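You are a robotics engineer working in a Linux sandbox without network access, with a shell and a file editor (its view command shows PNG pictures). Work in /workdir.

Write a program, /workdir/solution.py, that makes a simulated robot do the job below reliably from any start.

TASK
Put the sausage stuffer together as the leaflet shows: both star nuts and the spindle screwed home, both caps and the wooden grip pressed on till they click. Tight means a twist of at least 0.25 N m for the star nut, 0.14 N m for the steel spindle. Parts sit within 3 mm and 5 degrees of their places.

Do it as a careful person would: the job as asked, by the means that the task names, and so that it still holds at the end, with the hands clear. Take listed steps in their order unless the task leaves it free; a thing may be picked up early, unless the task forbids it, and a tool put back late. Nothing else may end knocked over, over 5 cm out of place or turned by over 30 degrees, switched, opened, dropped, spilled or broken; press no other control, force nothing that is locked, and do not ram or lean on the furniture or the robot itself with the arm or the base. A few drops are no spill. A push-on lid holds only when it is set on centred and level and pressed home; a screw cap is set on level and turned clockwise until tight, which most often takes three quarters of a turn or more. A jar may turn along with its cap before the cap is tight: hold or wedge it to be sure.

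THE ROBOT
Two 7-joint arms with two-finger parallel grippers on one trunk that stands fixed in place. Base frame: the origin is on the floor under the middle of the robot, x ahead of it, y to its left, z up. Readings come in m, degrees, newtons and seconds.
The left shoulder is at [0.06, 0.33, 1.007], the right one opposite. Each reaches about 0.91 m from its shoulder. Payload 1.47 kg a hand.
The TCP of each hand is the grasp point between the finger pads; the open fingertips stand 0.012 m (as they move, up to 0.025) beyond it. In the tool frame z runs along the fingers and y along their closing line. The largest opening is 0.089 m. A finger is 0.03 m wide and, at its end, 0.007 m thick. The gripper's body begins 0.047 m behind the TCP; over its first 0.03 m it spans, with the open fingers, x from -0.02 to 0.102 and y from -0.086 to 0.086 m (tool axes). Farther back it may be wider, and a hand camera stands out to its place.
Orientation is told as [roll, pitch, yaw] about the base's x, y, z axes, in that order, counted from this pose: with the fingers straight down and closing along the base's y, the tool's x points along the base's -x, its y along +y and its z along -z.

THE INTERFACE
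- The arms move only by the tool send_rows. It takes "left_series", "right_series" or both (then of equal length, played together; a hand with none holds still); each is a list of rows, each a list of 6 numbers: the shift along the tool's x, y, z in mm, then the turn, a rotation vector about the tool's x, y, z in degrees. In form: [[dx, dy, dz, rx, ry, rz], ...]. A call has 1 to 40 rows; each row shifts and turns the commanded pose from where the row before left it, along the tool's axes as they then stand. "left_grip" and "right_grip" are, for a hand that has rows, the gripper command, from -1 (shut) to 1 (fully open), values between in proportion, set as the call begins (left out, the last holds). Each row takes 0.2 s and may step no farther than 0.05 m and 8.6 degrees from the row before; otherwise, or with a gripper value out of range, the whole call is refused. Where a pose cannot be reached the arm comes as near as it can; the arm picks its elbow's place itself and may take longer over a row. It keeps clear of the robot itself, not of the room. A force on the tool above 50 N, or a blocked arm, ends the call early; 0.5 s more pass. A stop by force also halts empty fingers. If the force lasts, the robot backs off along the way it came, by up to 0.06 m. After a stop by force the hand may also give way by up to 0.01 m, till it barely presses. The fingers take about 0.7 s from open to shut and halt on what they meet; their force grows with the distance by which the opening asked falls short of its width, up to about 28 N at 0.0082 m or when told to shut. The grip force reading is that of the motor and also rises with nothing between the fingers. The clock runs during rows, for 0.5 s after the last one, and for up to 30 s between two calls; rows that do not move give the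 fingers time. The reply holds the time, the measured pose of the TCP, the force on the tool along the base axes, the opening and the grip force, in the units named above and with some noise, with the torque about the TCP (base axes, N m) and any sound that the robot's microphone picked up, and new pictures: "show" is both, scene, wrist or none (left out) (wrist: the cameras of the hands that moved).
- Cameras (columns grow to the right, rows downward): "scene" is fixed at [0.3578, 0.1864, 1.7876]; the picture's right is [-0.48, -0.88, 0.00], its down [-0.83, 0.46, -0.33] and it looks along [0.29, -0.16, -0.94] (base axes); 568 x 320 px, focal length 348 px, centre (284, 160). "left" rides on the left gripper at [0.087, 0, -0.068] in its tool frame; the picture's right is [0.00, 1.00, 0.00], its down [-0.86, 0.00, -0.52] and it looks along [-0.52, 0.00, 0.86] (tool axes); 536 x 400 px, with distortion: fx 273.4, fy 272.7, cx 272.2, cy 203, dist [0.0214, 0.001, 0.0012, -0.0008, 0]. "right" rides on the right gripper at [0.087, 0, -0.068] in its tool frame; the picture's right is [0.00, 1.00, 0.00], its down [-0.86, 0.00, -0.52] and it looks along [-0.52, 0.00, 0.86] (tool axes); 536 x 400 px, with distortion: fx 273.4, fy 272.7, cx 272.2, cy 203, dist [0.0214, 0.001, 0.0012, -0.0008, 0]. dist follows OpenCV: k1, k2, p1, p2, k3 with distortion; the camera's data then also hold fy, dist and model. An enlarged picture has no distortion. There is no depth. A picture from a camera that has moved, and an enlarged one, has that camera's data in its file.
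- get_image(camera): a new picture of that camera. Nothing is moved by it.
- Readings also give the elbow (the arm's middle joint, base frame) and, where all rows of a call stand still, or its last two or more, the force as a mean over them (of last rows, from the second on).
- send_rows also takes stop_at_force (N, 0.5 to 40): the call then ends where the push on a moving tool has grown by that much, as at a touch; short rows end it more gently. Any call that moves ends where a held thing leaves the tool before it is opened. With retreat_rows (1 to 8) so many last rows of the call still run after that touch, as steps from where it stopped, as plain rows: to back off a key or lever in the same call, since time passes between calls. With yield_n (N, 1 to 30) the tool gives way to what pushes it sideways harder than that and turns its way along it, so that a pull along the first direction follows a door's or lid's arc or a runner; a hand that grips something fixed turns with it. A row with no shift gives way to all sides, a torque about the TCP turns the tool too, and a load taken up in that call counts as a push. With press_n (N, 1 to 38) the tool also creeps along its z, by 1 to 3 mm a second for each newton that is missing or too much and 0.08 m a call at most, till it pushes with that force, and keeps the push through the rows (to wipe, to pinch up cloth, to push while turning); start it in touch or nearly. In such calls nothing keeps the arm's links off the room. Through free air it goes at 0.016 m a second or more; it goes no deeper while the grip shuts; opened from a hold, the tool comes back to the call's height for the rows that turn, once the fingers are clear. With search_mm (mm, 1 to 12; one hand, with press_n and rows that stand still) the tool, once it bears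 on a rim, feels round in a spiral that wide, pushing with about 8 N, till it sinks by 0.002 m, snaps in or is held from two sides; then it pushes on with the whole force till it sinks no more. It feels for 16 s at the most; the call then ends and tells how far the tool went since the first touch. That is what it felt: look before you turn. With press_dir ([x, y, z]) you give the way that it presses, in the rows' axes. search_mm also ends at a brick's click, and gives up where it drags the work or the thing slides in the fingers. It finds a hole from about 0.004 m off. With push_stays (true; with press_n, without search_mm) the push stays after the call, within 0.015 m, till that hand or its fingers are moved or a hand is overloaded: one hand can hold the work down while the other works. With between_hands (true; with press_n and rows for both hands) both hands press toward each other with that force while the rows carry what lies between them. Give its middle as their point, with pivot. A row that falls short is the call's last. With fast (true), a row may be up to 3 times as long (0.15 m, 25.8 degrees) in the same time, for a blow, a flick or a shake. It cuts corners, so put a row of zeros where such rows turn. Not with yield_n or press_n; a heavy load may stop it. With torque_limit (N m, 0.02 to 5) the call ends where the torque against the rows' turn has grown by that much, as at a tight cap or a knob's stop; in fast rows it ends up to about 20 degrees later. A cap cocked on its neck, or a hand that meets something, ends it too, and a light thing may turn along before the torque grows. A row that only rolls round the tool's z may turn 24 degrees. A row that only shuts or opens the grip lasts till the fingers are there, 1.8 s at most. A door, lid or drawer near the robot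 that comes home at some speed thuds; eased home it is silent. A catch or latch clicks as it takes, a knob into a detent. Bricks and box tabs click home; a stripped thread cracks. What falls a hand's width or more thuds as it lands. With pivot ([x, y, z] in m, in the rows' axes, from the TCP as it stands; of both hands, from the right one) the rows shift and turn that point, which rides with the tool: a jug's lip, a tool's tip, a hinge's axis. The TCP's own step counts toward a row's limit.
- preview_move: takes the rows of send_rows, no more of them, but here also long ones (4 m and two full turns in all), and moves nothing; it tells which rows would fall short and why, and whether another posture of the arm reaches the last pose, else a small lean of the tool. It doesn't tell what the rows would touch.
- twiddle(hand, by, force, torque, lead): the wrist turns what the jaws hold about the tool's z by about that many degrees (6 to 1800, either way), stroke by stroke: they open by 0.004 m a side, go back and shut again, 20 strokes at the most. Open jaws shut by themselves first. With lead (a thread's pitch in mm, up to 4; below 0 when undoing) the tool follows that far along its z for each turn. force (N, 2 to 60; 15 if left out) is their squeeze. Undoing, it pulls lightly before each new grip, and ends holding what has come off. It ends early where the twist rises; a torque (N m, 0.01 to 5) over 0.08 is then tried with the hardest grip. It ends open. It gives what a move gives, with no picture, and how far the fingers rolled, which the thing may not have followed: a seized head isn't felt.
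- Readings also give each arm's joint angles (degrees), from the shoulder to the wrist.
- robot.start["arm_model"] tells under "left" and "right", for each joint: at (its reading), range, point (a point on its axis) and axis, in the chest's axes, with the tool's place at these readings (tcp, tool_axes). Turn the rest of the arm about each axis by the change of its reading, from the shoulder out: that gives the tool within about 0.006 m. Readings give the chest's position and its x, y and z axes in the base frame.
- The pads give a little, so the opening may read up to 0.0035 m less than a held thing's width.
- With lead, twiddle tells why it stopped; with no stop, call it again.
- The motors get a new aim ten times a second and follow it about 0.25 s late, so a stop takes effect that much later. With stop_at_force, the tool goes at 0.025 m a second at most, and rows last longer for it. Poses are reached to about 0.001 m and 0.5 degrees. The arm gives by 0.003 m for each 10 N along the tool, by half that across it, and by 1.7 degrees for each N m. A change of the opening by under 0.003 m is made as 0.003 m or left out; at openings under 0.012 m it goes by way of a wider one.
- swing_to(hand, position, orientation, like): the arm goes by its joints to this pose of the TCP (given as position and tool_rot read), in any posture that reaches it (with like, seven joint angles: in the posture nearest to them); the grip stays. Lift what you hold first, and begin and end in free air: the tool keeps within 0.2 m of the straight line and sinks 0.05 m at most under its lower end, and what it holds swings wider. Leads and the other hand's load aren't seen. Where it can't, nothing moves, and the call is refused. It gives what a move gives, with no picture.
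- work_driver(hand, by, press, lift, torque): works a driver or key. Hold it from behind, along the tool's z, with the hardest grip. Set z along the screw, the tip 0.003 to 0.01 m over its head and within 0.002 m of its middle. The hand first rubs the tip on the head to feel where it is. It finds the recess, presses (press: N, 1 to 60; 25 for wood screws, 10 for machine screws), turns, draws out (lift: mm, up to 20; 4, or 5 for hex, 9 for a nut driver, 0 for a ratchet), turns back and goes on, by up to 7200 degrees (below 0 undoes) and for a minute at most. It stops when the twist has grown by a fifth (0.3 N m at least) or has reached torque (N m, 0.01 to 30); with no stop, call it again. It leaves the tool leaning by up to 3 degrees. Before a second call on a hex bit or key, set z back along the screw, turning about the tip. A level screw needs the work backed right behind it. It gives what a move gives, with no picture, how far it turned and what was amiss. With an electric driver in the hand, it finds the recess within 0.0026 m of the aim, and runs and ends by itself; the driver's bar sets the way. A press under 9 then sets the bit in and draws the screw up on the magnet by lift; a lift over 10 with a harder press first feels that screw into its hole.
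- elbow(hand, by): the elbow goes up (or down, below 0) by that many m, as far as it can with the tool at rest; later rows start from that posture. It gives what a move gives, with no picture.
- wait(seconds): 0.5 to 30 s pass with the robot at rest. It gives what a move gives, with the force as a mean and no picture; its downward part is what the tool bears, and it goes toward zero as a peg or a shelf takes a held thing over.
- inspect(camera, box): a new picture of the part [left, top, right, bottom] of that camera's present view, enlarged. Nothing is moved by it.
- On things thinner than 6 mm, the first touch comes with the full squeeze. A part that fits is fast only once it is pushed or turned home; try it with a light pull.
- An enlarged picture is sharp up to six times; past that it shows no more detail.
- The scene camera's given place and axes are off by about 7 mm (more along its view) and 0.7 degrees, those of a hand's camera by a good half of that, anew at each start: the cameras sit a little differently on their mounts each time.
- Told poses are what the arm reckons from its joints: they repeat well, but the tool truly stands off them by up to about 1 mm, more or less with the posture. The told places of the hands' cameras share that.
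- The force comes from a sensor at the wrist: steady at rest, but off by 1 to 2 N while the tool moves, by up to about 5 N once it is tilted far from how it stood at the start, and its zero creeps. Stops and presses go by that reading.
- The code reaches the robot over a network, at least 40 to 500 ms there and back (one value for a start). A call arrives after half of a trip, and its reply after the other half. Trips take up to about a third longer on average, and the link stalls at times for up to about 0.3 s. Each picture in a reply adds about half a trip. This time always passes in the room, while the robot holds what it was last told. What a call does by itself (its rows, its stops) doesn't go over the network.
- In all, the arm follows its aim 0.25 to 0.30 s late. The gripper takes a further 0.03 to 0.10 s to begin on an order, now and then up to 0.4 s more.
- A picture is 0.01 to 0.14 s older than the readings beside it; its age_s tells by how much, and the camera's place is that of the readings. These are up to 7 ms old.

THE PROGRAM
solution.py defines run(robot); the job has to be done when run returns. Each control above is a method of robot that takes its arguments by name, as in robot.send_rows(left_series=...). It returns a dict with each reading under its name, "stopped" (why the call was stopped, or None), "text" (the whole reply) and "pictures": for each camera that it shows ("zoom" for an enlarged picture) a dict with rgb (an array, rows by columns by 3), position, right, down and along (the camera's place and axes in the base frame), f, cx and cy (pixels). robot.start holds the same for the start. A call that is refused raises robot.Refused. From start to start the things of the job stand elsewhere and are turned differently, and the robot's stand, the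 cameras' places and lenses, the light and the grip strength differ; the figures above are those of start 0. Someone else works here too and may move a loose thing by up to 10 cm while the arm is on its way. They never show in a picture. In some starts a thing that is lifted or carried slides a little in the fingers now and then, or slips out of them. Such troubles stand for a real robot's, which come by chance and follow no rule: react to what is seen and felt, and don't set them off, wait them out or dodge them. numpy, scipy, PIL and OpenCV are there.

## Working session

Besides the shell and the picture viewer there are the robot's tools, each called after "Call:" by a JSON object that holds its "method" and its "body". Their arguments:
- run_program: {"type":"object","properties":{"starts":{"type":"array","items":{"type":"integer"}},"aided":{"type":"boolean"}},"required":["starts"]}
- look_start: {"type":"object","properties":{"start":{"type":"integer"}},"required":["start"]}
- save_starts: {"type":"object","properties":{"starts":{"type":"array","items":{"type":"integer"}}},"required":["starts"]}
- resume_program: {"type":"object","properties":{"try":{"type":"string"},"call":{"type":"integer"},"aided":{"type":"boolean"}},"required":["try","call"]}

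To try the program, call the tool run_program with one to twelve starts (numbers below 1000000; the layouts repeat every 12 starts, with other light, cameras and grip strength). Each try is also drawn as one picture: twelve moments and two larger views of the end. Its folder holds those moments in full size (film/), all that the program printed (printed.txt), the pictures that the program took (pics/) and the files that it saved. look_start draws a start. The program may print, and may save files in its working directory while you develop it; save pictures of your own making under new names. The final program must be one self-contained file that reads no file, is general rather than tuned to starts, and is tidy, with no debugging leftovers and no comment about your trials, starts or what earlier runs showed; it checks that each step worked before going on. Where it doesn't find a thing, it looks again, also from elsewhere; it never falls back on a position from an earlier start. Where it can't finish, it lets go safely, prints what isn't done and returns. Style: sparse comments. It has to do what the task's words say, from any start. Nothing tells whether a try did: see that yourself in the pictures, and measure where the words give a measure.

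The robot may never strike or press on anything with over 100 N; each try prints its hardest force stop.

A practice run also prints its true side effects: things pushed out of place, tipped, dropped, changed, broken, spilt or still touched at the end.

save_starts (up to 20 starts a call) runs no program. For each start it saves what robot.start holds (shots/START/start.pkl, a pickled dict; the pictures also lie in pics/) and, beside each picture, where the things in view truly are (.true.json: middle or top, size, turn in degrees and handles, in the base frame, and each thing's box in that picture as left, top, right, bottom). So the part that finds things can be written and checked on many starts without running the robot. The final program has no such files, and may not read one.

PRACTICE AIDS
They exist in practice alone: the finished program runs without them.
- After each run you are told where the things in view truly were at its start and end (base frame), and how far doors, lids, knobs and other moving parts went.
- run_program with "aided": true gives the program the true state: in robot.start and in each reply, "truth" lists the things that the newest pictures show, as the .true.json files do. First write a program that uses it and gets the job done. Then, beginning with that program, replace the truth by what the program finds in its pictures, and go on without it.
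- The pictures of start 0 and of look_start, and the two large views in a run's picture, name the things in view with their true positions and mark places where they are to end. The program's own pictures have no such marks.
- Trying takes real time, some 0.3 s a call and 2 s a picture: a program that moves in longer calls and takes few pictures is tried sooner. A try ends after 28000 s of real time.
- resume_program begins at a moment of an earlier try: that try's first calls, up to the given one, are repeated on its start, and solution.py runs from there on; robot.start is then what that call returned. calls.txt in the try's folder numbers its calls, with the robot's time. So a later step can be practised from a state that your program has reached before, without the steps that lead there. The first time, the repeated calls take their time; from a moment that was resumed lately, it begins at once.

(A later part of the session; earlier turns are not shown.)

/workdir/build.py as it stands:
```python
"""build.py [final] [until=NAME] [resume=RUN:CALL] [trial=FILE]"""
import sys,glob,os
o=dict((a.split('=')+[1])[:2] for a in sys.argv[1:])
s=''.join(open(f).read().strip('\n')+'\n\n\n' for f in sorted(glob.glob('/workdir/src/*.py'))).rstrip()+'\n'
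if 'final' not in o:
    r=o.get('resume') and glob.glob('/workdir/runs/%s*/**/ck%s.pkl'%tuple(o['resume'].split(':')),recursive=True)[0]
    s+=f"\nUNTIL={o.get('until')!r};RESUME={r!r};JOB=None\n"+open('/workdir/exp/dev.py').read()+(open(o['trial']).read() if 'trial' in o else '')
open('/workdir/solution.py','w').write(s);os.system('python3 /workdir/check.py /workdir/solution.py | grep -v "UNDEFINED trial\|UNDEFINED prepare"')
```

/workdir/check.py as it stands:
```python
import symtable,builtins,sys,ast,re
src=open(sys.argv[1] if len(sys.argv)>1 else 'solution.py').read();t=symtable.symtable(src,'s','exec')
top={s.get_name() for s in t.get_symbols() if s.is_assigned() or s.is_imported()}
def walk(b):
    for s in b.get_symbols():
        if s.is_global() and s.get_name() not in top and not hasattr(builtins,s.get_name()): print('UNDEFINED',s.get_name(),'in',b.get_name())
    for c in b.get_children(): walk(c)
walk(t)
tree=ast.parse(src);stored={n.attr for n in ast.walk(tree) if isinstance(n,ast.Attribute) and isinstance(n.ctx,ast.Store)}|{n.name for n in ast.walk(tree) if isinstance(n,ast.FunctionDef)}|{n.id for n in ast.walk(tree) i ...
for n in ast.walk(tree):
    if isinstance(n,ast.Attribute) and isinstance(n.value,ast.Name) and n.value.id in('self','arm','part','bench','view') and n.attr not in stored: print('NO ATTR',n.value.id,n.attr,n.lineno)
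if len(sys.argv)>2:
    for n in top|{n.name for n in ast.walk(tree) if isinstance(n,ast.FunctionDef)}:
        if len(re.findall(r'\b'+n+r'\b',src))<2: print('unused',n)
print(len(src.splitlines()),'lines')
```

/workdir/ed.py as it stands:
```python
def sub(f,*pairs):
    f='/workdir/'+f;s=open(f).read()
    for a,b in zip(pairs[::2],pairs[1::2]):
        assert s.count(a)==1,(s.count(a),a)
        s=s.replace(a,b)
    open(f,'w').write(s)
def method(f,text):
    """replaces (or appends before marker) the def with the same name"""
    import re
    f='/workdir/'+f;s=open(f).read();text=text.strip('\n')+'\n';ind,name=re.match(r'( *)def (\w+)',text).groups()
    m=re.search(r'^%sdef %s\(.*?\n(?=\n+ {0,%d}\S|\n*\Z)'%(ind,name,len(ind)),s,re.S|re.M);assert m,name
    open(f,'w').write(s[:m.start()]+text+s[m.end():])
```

View /workdir/v/a.png

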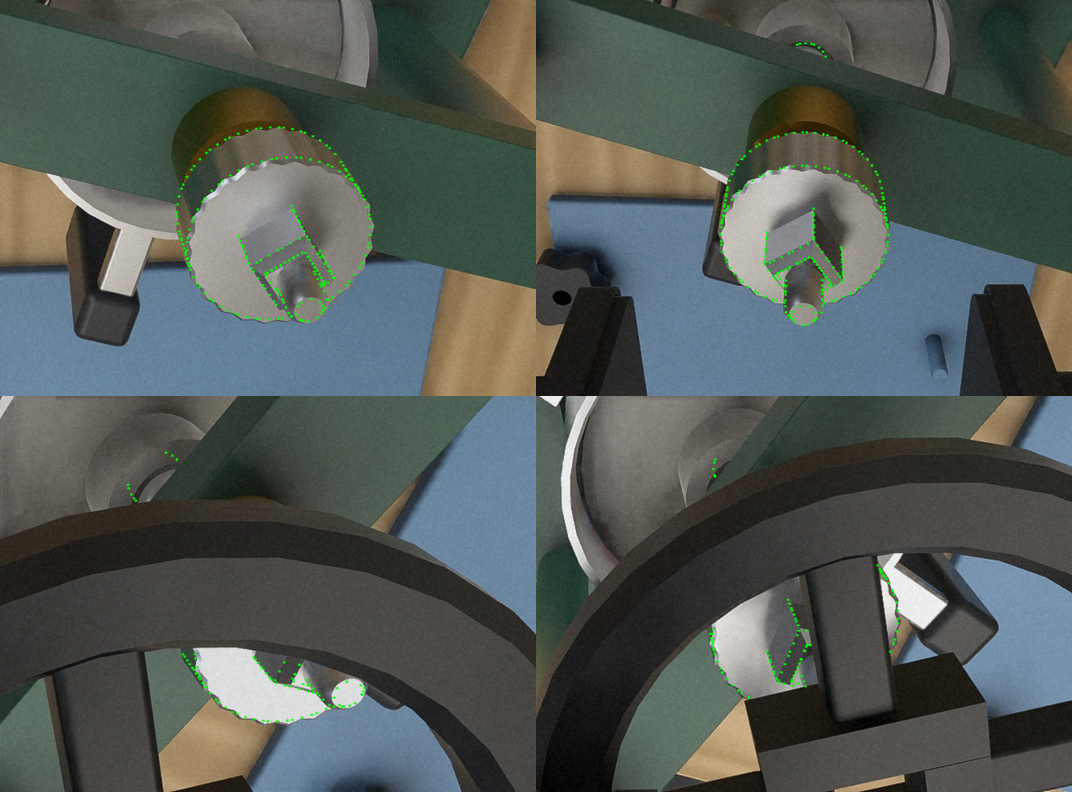

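```bash
cd /workdir && ls && wc -l src/*.py exp/*.py build.py ed.py
```

```text
build.py
check.py
data
ed.py
exp
lg.sh
mont.py
o1.txt
o2.txt
pics
runs
sh.py
shots
solution.py
src
start0
v
   103 src/a_math.py
   166 src/b_solids.py
   156 src/c_parts.py
   167 src/d_vision.py
   246 src/e_arm.py
   192 src/f_bench.py
   119 src/g_plan.py
   310 src/h_job.py
    35 exp/cal1.py
    11 exp/cal2.py
    19 exp/cal3.py
    30 exp/cal4.py
    29 exp/cal5.py
     9 exp/d1.py
    13 exp/d2.py
    45 exp/d3.py
    12 exp/d4.py
   104 exp/dev.py
    83 exp/dims.py
    26 exp/e1.py
    48 exp/e2.py
    57 exp/e3.py
    37 exp/e4.py
    36 exp/e5.py
    37 exp/e6.py
    93 exp/lib.py
    78 exp/lib0.py
    15 exp/lib1.py
    56 exp/off.py
    15 exp/t1.py
    19 exp/t10.py
    18 exp/t2.py
    20 exp/t3.py
    21 exp/t4.py
     6 exp/t5.py
    18 exp/t6.py
    11 exp/t7.py
     7 exp/t8.py
    15 exp/t9.py
    11 exp/tr1.py
    24 exp/tr2.py
    17 exp/tr3.py
     2 exp/tr4.py
    58 exp/vis0.py
     8 build.py
    12 ed.py
  2614 total
```

```bash
cd /workdir && cat src/a_math.py src/b_solids.py src/c_parts.py
```

```text
"""Assembles the sausage stuffer: finds each part with the hand cameras, plans a grip for it and fits it."""
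from collections import namedtuple
from functools import lru_cache
from itertools import islice, product

import cv2
import numpy as np
from scipy.ndimage import maximum_filter1d
from scipy.spatial.transform import Rotation

MM = 0.001
X, Y, Z = np.eye(3)


class Trouble(Exception):
    """A step did not work out."""


# ---------------------------------------------------------------- poses

def dot(a, b):
    return np.einsum("...i,...i->...", a, b)


def norm(v):
    return np.sqrt(dot(v, v))


def unit(v):
    v = np.asarray(v, float)
    return v / (norm(v)[..., None] + 1e-12)


def pose(rotation=None, position=(0, 0, 0)):
    T = np.eye(4)
    if rotation is not None:
        T[:3, :3] = rotation
    T[:3, 3] = position
    return T


def shift(v):
    return pose(None, v)


def lifted(T, height):
    return shift(Z * height) @ T


def mm(x, y, z):
    return np.array([x, y, z]) * MM


def turn(axis, degrees, about=(0, 0, 0)):
    R = Rotation.from_rotvec(unit(axis) * np.radians(degrees)).as_matrix()
    return pose(R, about - R @ about)


def inv(T):
    return np.linalg.inv(T)


def apply(T, points):
    return points @ T[..., :3, :3].swapaxes(-1, -2) + (T[:3, 3] if T.ndim == 2 else T[:, None, :3, 3])


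def rotvec(R):
    return Rotation.from_matrix(R[..., :3, :3]).as_rotvec()


def nudged(T, step, about):
    R = Rotation.from_rotvec(step[3:]).as_matrix()
    return pose(R, about - R @ about + step[:3]) @ T


def angle(a, b):
    return np.degrees(np.arccos(np.clip(np.sum(unit(a) * unit(b), -1), -1, 1)))


def heading(v):
    return np.degrees(np.arctan2(v[..., 1], v[..., 0]))


def level(degrees):
    a = np.radians(degrees)
    return np.stack([np.cos(a), np.sin(a), 0 * a], -1)


def frame(z, y, position=(0, 0, 0)):
    z = unit(z)
    x = unit(np.cross(y, z))
    return pose(np.c_[x, np.cross(z, x), z], position)


def between(A, B, share):
    R = Rotation.from_rotvec(rotvec(inv(A) @ B) * share).as_matrix()
    return pose(A[:3, :3] @ R, A[:3, 3] + (B[:3, 3] - A[:3, 3]) * share)


def gap(A, B):
    return norm(A[:3, 3] - B[:3, 3]), np.degrees(norm(rotvec(inv(A) @ B)))


# ---------------------------------------------------------------- solids

def spread(count):
    count = max(int(np.ceil(count)), 1)
    return (np.arange(count) + 0.5) / count


def lattice(*ranges):
    return np.stack(np.meshgrid(*ranges, indexing="ij"), -1).reshape(-1, len(ranges))


def rows_of(*columns):
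    return np.concatenate([c.reshape(-1, 3) for c in np.broadcast_arrays(*columns)], 1)


class Solid:
    """An outline in mm, counter-clockwise. Edge rows hold a point, its tangent and both faces' normals."""

    def __init__(self, outline, colour, at=(0, 0, 0), hole=()):
        self.colour, self.at = colour, mm(*at)
        loops = [np.array(loop) * MM for loop in (outline, hole) if len(loop)]
        last, self.a, self.b = (np.concatenate([np.roll(loop, k, 0) for loop in loops]) for k in (1, 0, -1))
        self.along = unit(self.b - self.a)
        self.before, self.out = (v[:, ::-1] * [1, -1] for v in (unit(self.a - last), self.along))
        self.corner = angle(self.before, self.out) > 39


class Lathe(Solid):
    def sweep(self, degrees, rz):
        return level(degrees)[:, None] * rz[..., :1] + Z * rz[..., 1:]

    def sample(self, step):
        creases, contours, skin = [], [], []
        sides = spread(72) * 360
        for i, (a, b, out) in enumerate(zip(self.a, self.b, self.out)):
            line = a + (b - a) * spread(norm(b - a) / step)[:, None]
            if a[0] > 0:
                ring = spread(max(2 * np.pi * a[0] / step, 16)) * 360
                (creases if self.corner[i] else contours).append(rows_of(
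                    self.sweep(ring, a), level(ring + 90)[:, None],
                    self.sweep(ring, self.before[i]), self.sweep(ring, out)))
            if out[0] > 0.2:
                contours.append(rows_of(self.sweep(sides, line), self.sweep(sides, self.along[i]),
                                        self.sweep(sides - 2.5, out), self.sweep(sides + 2.5, out)))
            for point in line[line[:, 0] > 0]:
                ring = spread(2 * np.pi * point[0] / step) * 360
                skin.append(rows_of(self.sweep(ring, point), self.sweep(ring, out)))
        return creases, contours, skin

    def blocks(self, start, way):
        (r0, z0), (r1, z1) = self.a.T, self.b.T
        flat = z0 == z1
        z, dz = start[:, 2:], way[:, 2:] + 1e-12
        pp, pd, dd = (np.sum(u[:, :2] * v[:, :2], 1)[:, None] for u, v in ((start, start), (start, way), (way, way)))
        t = (z0[flat] - z) / dz
        rr = pp + 2 * t * pd + t * t * dd
        hit = ((t > 0) & (t < 1) & ((rr - r0[flat] ** 2) * (rr - r1[flat] ** 2) < 0)).any(1)
        r0, z0, r1, z1 = r0[~flat], z0[~flat], r1[~flat], z1[~flat]
        slope = (r1 - r0) / (z1 - z0)
        r, dr = r0 + slope * (z - z0), slope * dz
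        a, b = dd - dr * dr + 1e-15, pd - r * dr
        root = b * b - a * (pp - r * r)
        for sign in (-1, 1):
            t = (sign * np.sqrt(np.abs(root)) - b) / a
            hit |= ((root > 0) & (t > 0) & (t < 1) & ((z + t * dz - z0) * (z + t * dz - z1) < 0)).any(1)
        return hit


class Prism(Solid):
    def __init__(self, outline, low, high, colour, **where):
        super().__init__(outline, colour, **where)
        self.low, self.high = low * MM, high * MM

    def covers(self, points):
        (x0, y0), (x1, y1), x, y = self.a.T, self.b.T, points[:, :1], points[:, 1:2]
        return (((y0 > y) != (y1 > y)) & (x < x0 + (y - y0) * (x1 - x0) / (y1 - y0 + 1e-15))).sum(1) % 2 == 1

    def sample(self, step):
        creases, contours, skin = [], [], []
        ups = Z * (self.low + (self.high - self.low) * spread((self.high - self.low) / step))[:, None]
        sides = (np.c_[v, np.zeros(len(v))] for v in (self.a, self.b, self.along, self.out, self.before))
        for corner, a, b, along, out, before in zip(self.corner, *sides):
            line = a + (b - a) * spread(norm(b - a) / step)[:, None]
            creases += [rows_of(line + Z * self.low, along, out, -Z), rows_of(line + Z * self.high, along, out, Z)]
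            (creases if corner else contours).append(rows_of(a + ups, Z, before, out))
            skin.append(rows_of(line[:, None] + ups, out))
        spans = (lo + (hi - lo) * spread((hi - lo) / step) for lo, hi in zip(self.a.min(0), self.a.max(0)))
        face = np.stack(np.meshgrid(*spans, [0.0]), -1).reshape(-1, 3)
        face = face[self.covers(face)]
        return creases, contours, skin + [rows_of(face + Z * self.low, -Z), rows_of(face + Z * self.high, Z)]

    def blocks(self, start, way):
        side = self.b - self.a
        dx, dy = self.a[:, 0] - start[:, :1], self.a[:, 1] - start[:, 1:2]
        cross = way[:, :1] * side[:, 1] - way[:, 1:2] * side[:, 0] + 1e-15
        t = (dx * side[:, 1] - dy * side[:, 0]) / cross
        s = (dx * way[:, 1:2] - dy * way[:, :1]) / cross
        z = start[:, 2:] + t * way[:, 2:]
        hit = ((t > 0) & (t < 1) & (s >= 0) & (s <= 1) & (z > self.low) & (z < self.high)).any(1)
        for height in (self.low, self.high):
            t = (height - start[:, 2]) / (way[:, 2] + 1e-12)
            hit |= (t > 0) & (t < 1) & self.covers(start + way * t[:, None])
        return hit


def block(x, y, z, colour):
    (x0, x1), (y0, y1) = sorted(x), sorted(y)
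    return Prism([(x0, y0), (x1, y0), (x1, y1), (x0, y1)], *z, colour)


def pin(x, y, radius, low, high, tip, taper, colour="steel"):
    return Lathe([(0, low), (radius, low), (radius, high - taper), (tip, high), (0, high)], colour, at=(x, y, 0))


class Shape:
    def __init__(self, solids, step=1.5):
        self.solids, self.step = solids, step * MM
        edges, sharp, skin, colours = [], [], [], []
        for solid in solids:
            creases, contours, faces = solid.sample(self.step)
            for rows, store in ((creases + contours, edges), (faces, skin)):
                rows = np.concatenate(rows)
                rows[:, :3] += solid.at
                store.append(rows.reshape(len(rows), -1, 3))
            sharp.append(np.arange(len(edges[-1])) < sum(map(len, creases)))
            colours += [solid.colour] * len(skin[-1])
        self.edges, self.sharp, self.skin = map(np.concatenate, (edges, sharp, skin))
        self.colours = np.array(colours)
        self.dense = points = np.r_[self.edges[self.sharp, 0], self.skin[:, 0]]
        self.cloud = points[np.unique(np.floor(points / (3 * MM)), axis=0, return_index=True)[1]]
        self.middle = (points.min(0) + points.max(0)) / 2
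        self.radius = norm(points - self.middle).max()
        cones = dot(self.skin[:, 0] - self.middle, self.skin[:, 1])
        self.centroid = self.middle + 0.75 * cones @ (self.skin[:, 0] - self.middle) / cones.sum()

    def hides(self, points, eye):
        hidden = np.zeros(len(points), bool)
        way = eye - points
        near = norm(np.cross(self.middle - points, unit(way))) < self.radius
        if near.any():
            for solid in self.solids:
                hidden[near] |= solid.blocks(points[near] - solid.at, way[near])
        return hidden

    def outline(self, eye):
        way = eye - self.edges[:, 0]
        first, second = (np.einsum("ij,ij->i", way, self.edges[:, k]) > 0 for k in (2, 3))
        return np.flatnonzero((first != second) | (self.sharp & first))


class Wire:
    """Straight edges alone, for fitting to a silhouette."""

    def __init__(self, lines):
        ends = np.array(lines) * MM
        self.edges = np.concatenate([rows_of(a + (b - a) * spread(20)[:, None], unit(b - a), Z, Z)
                                     for a, b in ends]).reshape(-1, 4, 3)
        self.middle = ends.mean((0, 1))

    def hides(self, points, eye):
        return np.zeros(len(points), bool)

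    def outline(self, eye):
        return np.arange(len(self.edges))


# ---------------------------------------------------------------- the parts, in mm from the middle of their feet

BASE = Shape([block((-109.8, 109.8), (-67.8, 67.8), (4, 15.7), "green"), block((-90, 90), (-50, 50), (0, 4), "green"),
              Lathe([(44, 16), (49, 16), (49, 23), (45.2, 23), (44, 21)], "green"),
              *[pin(x, 0, 3.9, 16, 169, 2.9, 3) for x in (-80, 80)],
              *[pin(x, -52.5, 3, 16, 40, 2, 2) for x in (-26, 26)]])
CANISTER = Shape([Lathe([(0, 0), (42.6, 0), (42.6, 100), (41.5, 100), (40, 97), (40, 3), (0, 3)], "steel"),
                  Lathe([(0, 50), (39.9, 50), (39.9, 59), (0, 59)], "pink"),
                  block((-21, 21), (-49.7, -41.5), (8, 48), "steel"), block((-21, 21), (-56.7, -49.7), (8, 11), "steel"),
                  *[block((s * 19, s * 21), (-54.5, -49.7), (11, 48), "steel") for s in (-1, 1)],
                  *[block((s * 12.5, s * 21), (-56.7, -54.5), (11, 48), "steel") for s in (-1, 1)],
                  *[block((-5, 5), (42, 60.5), z, "steel") for z in ((40.5, 46.3), (90.6, 95.8))],
                  block((-7.7, 7.7), (60.5, 78), (39, 99.7), "black")])
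NOZZLE = Shape([Prism([(16.7, -14), (16.7, 14), (14, 16.7), (-14, 16.7), (-16.7, 14), (-16.7, -14), (-14, -16.7),
                       (14, -16.7)], 0, 3, "white"), Lathe([(0, 3), (11, 3), (8, 87), (0, 87)], "white")], 1.0)
PISTON = Shape([Lathe([(0, 0), (38, 0), (39.25, 2), (39.25, 12), (0, 12)], "steel"),
                Lathe([(0, 12), (39.2, 12), (38, 14), (14, 14), (14, 36), (9.4, 36), (7.4, 34), (7.4, 18), (0, 18)], "white"),
                pin(27, 0, 2.5, 14, 23, 1.5, 2)], 1.2)
VENT_CAP = Shape([pin(0, 0, 7, 0, 26, 5.5, 2, "yellow")], 0.7)
TUBE = Shape([Lathe([(4.5, 1.5), (5.75, 0), (9, 0), (9, 130), (5.75, 130), (4.5, 128.5)], "steel")], 1.0)
CROSSBAR = Shape([block((-97, 97), (-15, 15), (0, 13.8), "green"),
                  Lathe([(6.5, 14), (13, 14), (13, 32), (8, 32), (6.5, 30.5)], "yellow"),
                  *[Lathe([(0, 13.8), (4.45, 13.8), (4.45, 13.9), (0, 13.9)], "steel", at=(x, 0, 0)) for x in (-80, 80)]], 1.2)
NUT = Shape([Prism([level(a)[:2] * (17.8 + 2.2 * level(6 * a)[0]) for a in np.arange(48) * 7.5], 7, 20, "black"),
             Lathe([(0, 0), (9, 0), (9, 7), (0, 7)], "black"),
             Lathe([(0, 20), (4.36, 20), (4.36, 20.1), (0, 20.1)], "black")], 1.0)
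SPINDLE = Shape([Lathe([(0, 0), (4.4, 0), (5.8, 2), (5.8, 74.8), (15.55, 74.8), (15.55, 87.8), (0, 87.8)], "steel"),
                 block((-5, 5), (-5, 5), (87.8, 98.5), "steel"), block((-3.5, 3.5), (-3.5, 3.5), (100.2, 100.3), "steel"),
                 pin(0, 0, 3.1, 100.3, 110, 2, 2)], 0.8)
WHEEL = Shape([Lathe([(34, 2.5), (36, 0.5), (43, 0.5), (45, 2.5), (45, 10), (43, 12), (36, 12), (34, 10)], "black"),
               *[block(*sides[::order], z, "black") for s in (-1, 1) for order in (1, -1)
                 for *sides, z in (((s * 13.4, s * 34), (-3.85, 3.85), (2.3, 9.8)),)],
               Prism([(-13.4, -13.4), (13.4, -13.4), (13.4, 13.4), (-13.4, 13.4)], 0, 12, "black",
                     hole=[(-5.5, -5.5), (-5.5, 5.5), (5.5, 5.5), (5.5, -5.5)]),
               pin(39.4, 0, 3, 12, 26, 2, 2)], 1.0)
GRIP = Shape([Lathe([(0, 0), (8.45, 0), (8.4, 15.7), (10.45, 28), (9.5, 36), (5, 40), (0, 40)], "wood")], 0.8)
RED_CAP = Shape([Lathe([(0, 0), (11, 0), (11, 15), (6, 17.2), (0, 18)], "red")], 0.7)
BOARD = Shape([block((-154.5, 154.5), (-114.5, 114.5), (0, 8), "blue")], 4.0)
PEGS = Shape([Lathe([(6.55, 8), (10.6, 8), (10.6, 38), (6.55, 38)], "blue", at=(115, 50, 0)),
              *[pin(x, -80, 2.5, 8, 17, 2, 1, "blue") for x in (65, 125)]])
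CRADLE = Shape([block((-115, -95), (35, 42), (8, 16), "blue")])
FINGER_EDGES = Wire([np.multiply(line, [1, s, 1]) for s in (-1, 1) for line in (
    [(16.64, 51.0, -4.06), (16.68, 51.0, 7.94)], [(16.68, 50.2, 9.34), (16.68, 46.8, 9.34)],
    [(11.04, 44.4, 10.86), (-10.96, 44.4, 10.94)], [(-13.97, 44.3, 8.05), (-14.07, 44.3, -20.95)])])


def advance(width):
    """How far, in mm, the fingers have moved forward from fully open."""
    return np.sqrt(55 ** 2 - (width / 2 - 8.99) ** 2) - 42.04


@lru_cache(None)
def finger_shape(width):
    a, h = advance(width), width / 2
    boxes = [(13.88, h - 0.04, h + 1.17, a - 25, a + 10.91), (16.65, h + 1.17, h + 6.85, a - 26, a + 9.62),
             (8.66, h + 6.85, h + 13.8, a - 36, a + 1)]
    return Shape([block((-x, x), (s * y0, s * y1), z, "black") for x, y0, y1, *z in boxes for s in (-1, 1)])


def hand_boxes(narrow, wide):
    """The boxes (box, axis, low and high) that the hand takes up at all openings between two widths in mm."""
    back, ahead = sorted((advance(narrow), advance(wide)))
    near, far = narrow / 2, wide / 2
    side = np.array([[(-16.7, 16.7), (near, far + 7), (back - 26, ahead + 10.5)],
                     [(-9, 9), (near + 7, far + 14), (back - 36, ahead + 1)],
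                     [(-21, 21), (near + 1, far + 23), (back - 45, ahead - 26)],
                     [(-22, 22), (0, max(far + 44, 66)), (-90, ahead - 46)]])
    body = [[(-27, 27), (-55, 55), (-80, -44)], [(-41, 41), (-56, 56), (-180, -77)], [(-61, 0), (-22, 22), (-128, -75)],
            [(73, 115), (-17, 17), (-101, -59)], [(30, 93), (-9, 9), (-138, -77)], [(-50, 50), (-50, 50), (-270, -150)]]
    return np.concatenate([side, side[..., ::-1] * [[-1], [-1], [0]] + side * [[0], [0], [1]], body]) * MM


@lru_cache(None)
def hand_points(narrow, wide):
    points = []
    for box in hand_boxes(narrow, wide):
        step = 4 * MM + max(-box[2, 1], 0) / 8
        grid = lattice(*(np.linspace(low, high, int((high - low) / step) + 2) for low, high in box))
        points.append(grid[(grid[:, :2] == box[:2, 0]).any(1) | (grid == box[:, 1]).any(1)])
    return np.concatenate(points)


class Grasps:
    """Tool poses, in a part's frame, that pinch it at a point (mm): by closing line, lean, depth and side offset."""

    def __init__(self, point, width, depths, closings=range(0, 360, 15), leans=range(0, 121, 15), offsets=(0, 7),
                 room=5, cost=0.0):
        self.width, self.opening = width, min(width + 2 * room, 88.8)
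        leans, offsets = (np.unique([values, np.negative(values)]) for values in (leans, offsets))
        ways = lattice(leans, depths, offsets)
        tools = [turn(Y, lean) @ shift(mm(offset, 0, depth - 11 - advance(width))) for lean, depth, offset in ways]
        self.poses = np.concatenate([frame(-Z, level(closing), mm(*point)) @ tools for closing in closings])
        self.costs = np.tile(cost + (ways[:, 2] / 11) ** 2 + np.abs(ways[:, 1] / depths[0] - 1), len(closings))


Thread = namedtuple("Thread", "length pitch torque")


class Part:
    """A part: how it looks and can lie (tilts in degrees), where it is gripped, and its seats on its host.

    It enters its seat from `entry` mm above; then it is left, pressed till it clicks, or screwed to a torque."""

    def __init__(self, name, shape, colour, folds, tilts=(0,), grasps=(), host=None, seats=(), entry=0, key=None,
                 clicks=False, thread=None):
        self.name, self.shape, self.colour, self.folds, self.tilts = name, shape, colour, folds, tilts
        self.grasps, self.host, self.seats, self.entry = grasps, host, np.array(seats), entry * MM
        self.key = key and (Shape(shape.solids[-key[0]:], 0.7), key[1])
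        self.clicks, self.thread = clicks, thread
        self.rests = tilts[:1]
        self.parent = self.place = None

    @property
    def pose(self):
        return self.parent.pose @ self.place if self.parent else self.place

    @property
    def root(self):
        return self.parent.root if self.parent else self


def spun(count, *points, axes=np.eye(4)):
    return [shift(mm(*point)) @ axes @ turn(Z, 360 * k / count) for point in points for k in range(count)]


def make_parts():
    """The parts in the leaflet's order."""
    base = Part("base", BASE, "green", 1, key=(2, 2))
    across = [side * a + half for a in (25, 40, 55) for side in (-1, 1) for half in (0, 180)]
    canister = Part("canister", CANISTER, "pink", 1, (0,), [Grasps((0, 0, 85), 85.2, (18, 13), across, range(0, 46, 5), (0,))],
                    base, spun(1, (0, 0, 16)), 18)
    nozzle = Part("nozzle", NOZZLE, "white", 4, (95.7, 90, 0),
                  [Grasps((0, 0, z), 22.2 - z / 14, (9, 6), leans=range(30, 121, 15), cost=z / 30 - 1) for z in (30, 42)],
                  canister, spun(4, (0, -50.6, 28), axes=turn(X, 90)), 38)
    piston = Part("piston", PISTON, "white", 1, (0,), [Grasps((0, 0, 28), 28, (10, 7), leans=range(0, 51, 10))],
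                  canister, spun(24, (0, 0, 70)), 30, key=(1, 90))
    vent_cap = Part("vent cap", VENT_CAP, "yellow", 0, (0, 90), [Grasps((0, 0, 16), 14, (10, 6), offsets=(0, 5, 8))],
                    piston, spun(24, (27, 0, 14)), 9, clicks=True)
    tubes = [Part("tube", TUBE, "steel", 0, (0, 90), [Grasps((0, 0, 108), 18, (15, 7), offsets=(0,))],
                  base, spun(24, (-80, 0, 16), (80, 0, 16)), 153) for _ in range(2)]
    crossbar = Part("crossbar", CROSSBAR, "green", 2, (0,),
                    [Grasps((0, 0, 8), 30, (6,), (90, 270), range(0, 41, 10)),
                     Grasps((0, 0, 25), 26, (9, 6, 4), leans=range(0, 51, 10), cost=0.5)], base, spun(2, (0, 0, 146)), 23)
    nuts = [Part("star nut", NUT, "black", 6, (0,), [Grasps((0, 0, 14), 40, (10, 7), leans=range(0, 51, 10), room=4)],
                 base, spun(24, (-80, 0, 160), (80, 0, 160)), 9, thread=Thread(7 * MM, 1.2 * MM, 0.25)) for _ in range(2)]
    spindle = Part("spindle", SPINDLE, "steel", 4, (82.1, 0), [Grasps((0, 0, 81.3), 32, (10, 6), room=8)],
                   crossbar, spun(24, (0, 0, -42.8)), 75, thread=Thread(10 * MM, 3 * MM, 0.14))
    wheel = Part("handwheel", WHEEL, "black", 1, (0,), [Grasps((39.4, 0, 20), 6, (6, 4), leans=range(0, 41, 10))],
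                 spindle, spun(4, (0, 0, 87.8)), 22.2, key=(1, 4))
    grip = Part("wooden grip", GRIP, "wood", 0, (0, 86), [Grasps((0, 0, 27), 20.9, (14, 8))],
                wheel, spun(24, (39.4, 0, 12)), 14, clicks=True)
    red_cap = Part("red cap", RED_CAP, "red", 0, (0, 90), [Grasps((0, 0, 9), 22, (7, 4), offsets=(0, 6, 11))],
                   spindle, spun(24, (0, 0, 100.3)), 10, clicks=True)
    return [base, canister, nozzle, vent_cap, piston, *tubes, crossbar, *nuts, spindle, wheel, grip, red_cap]
```

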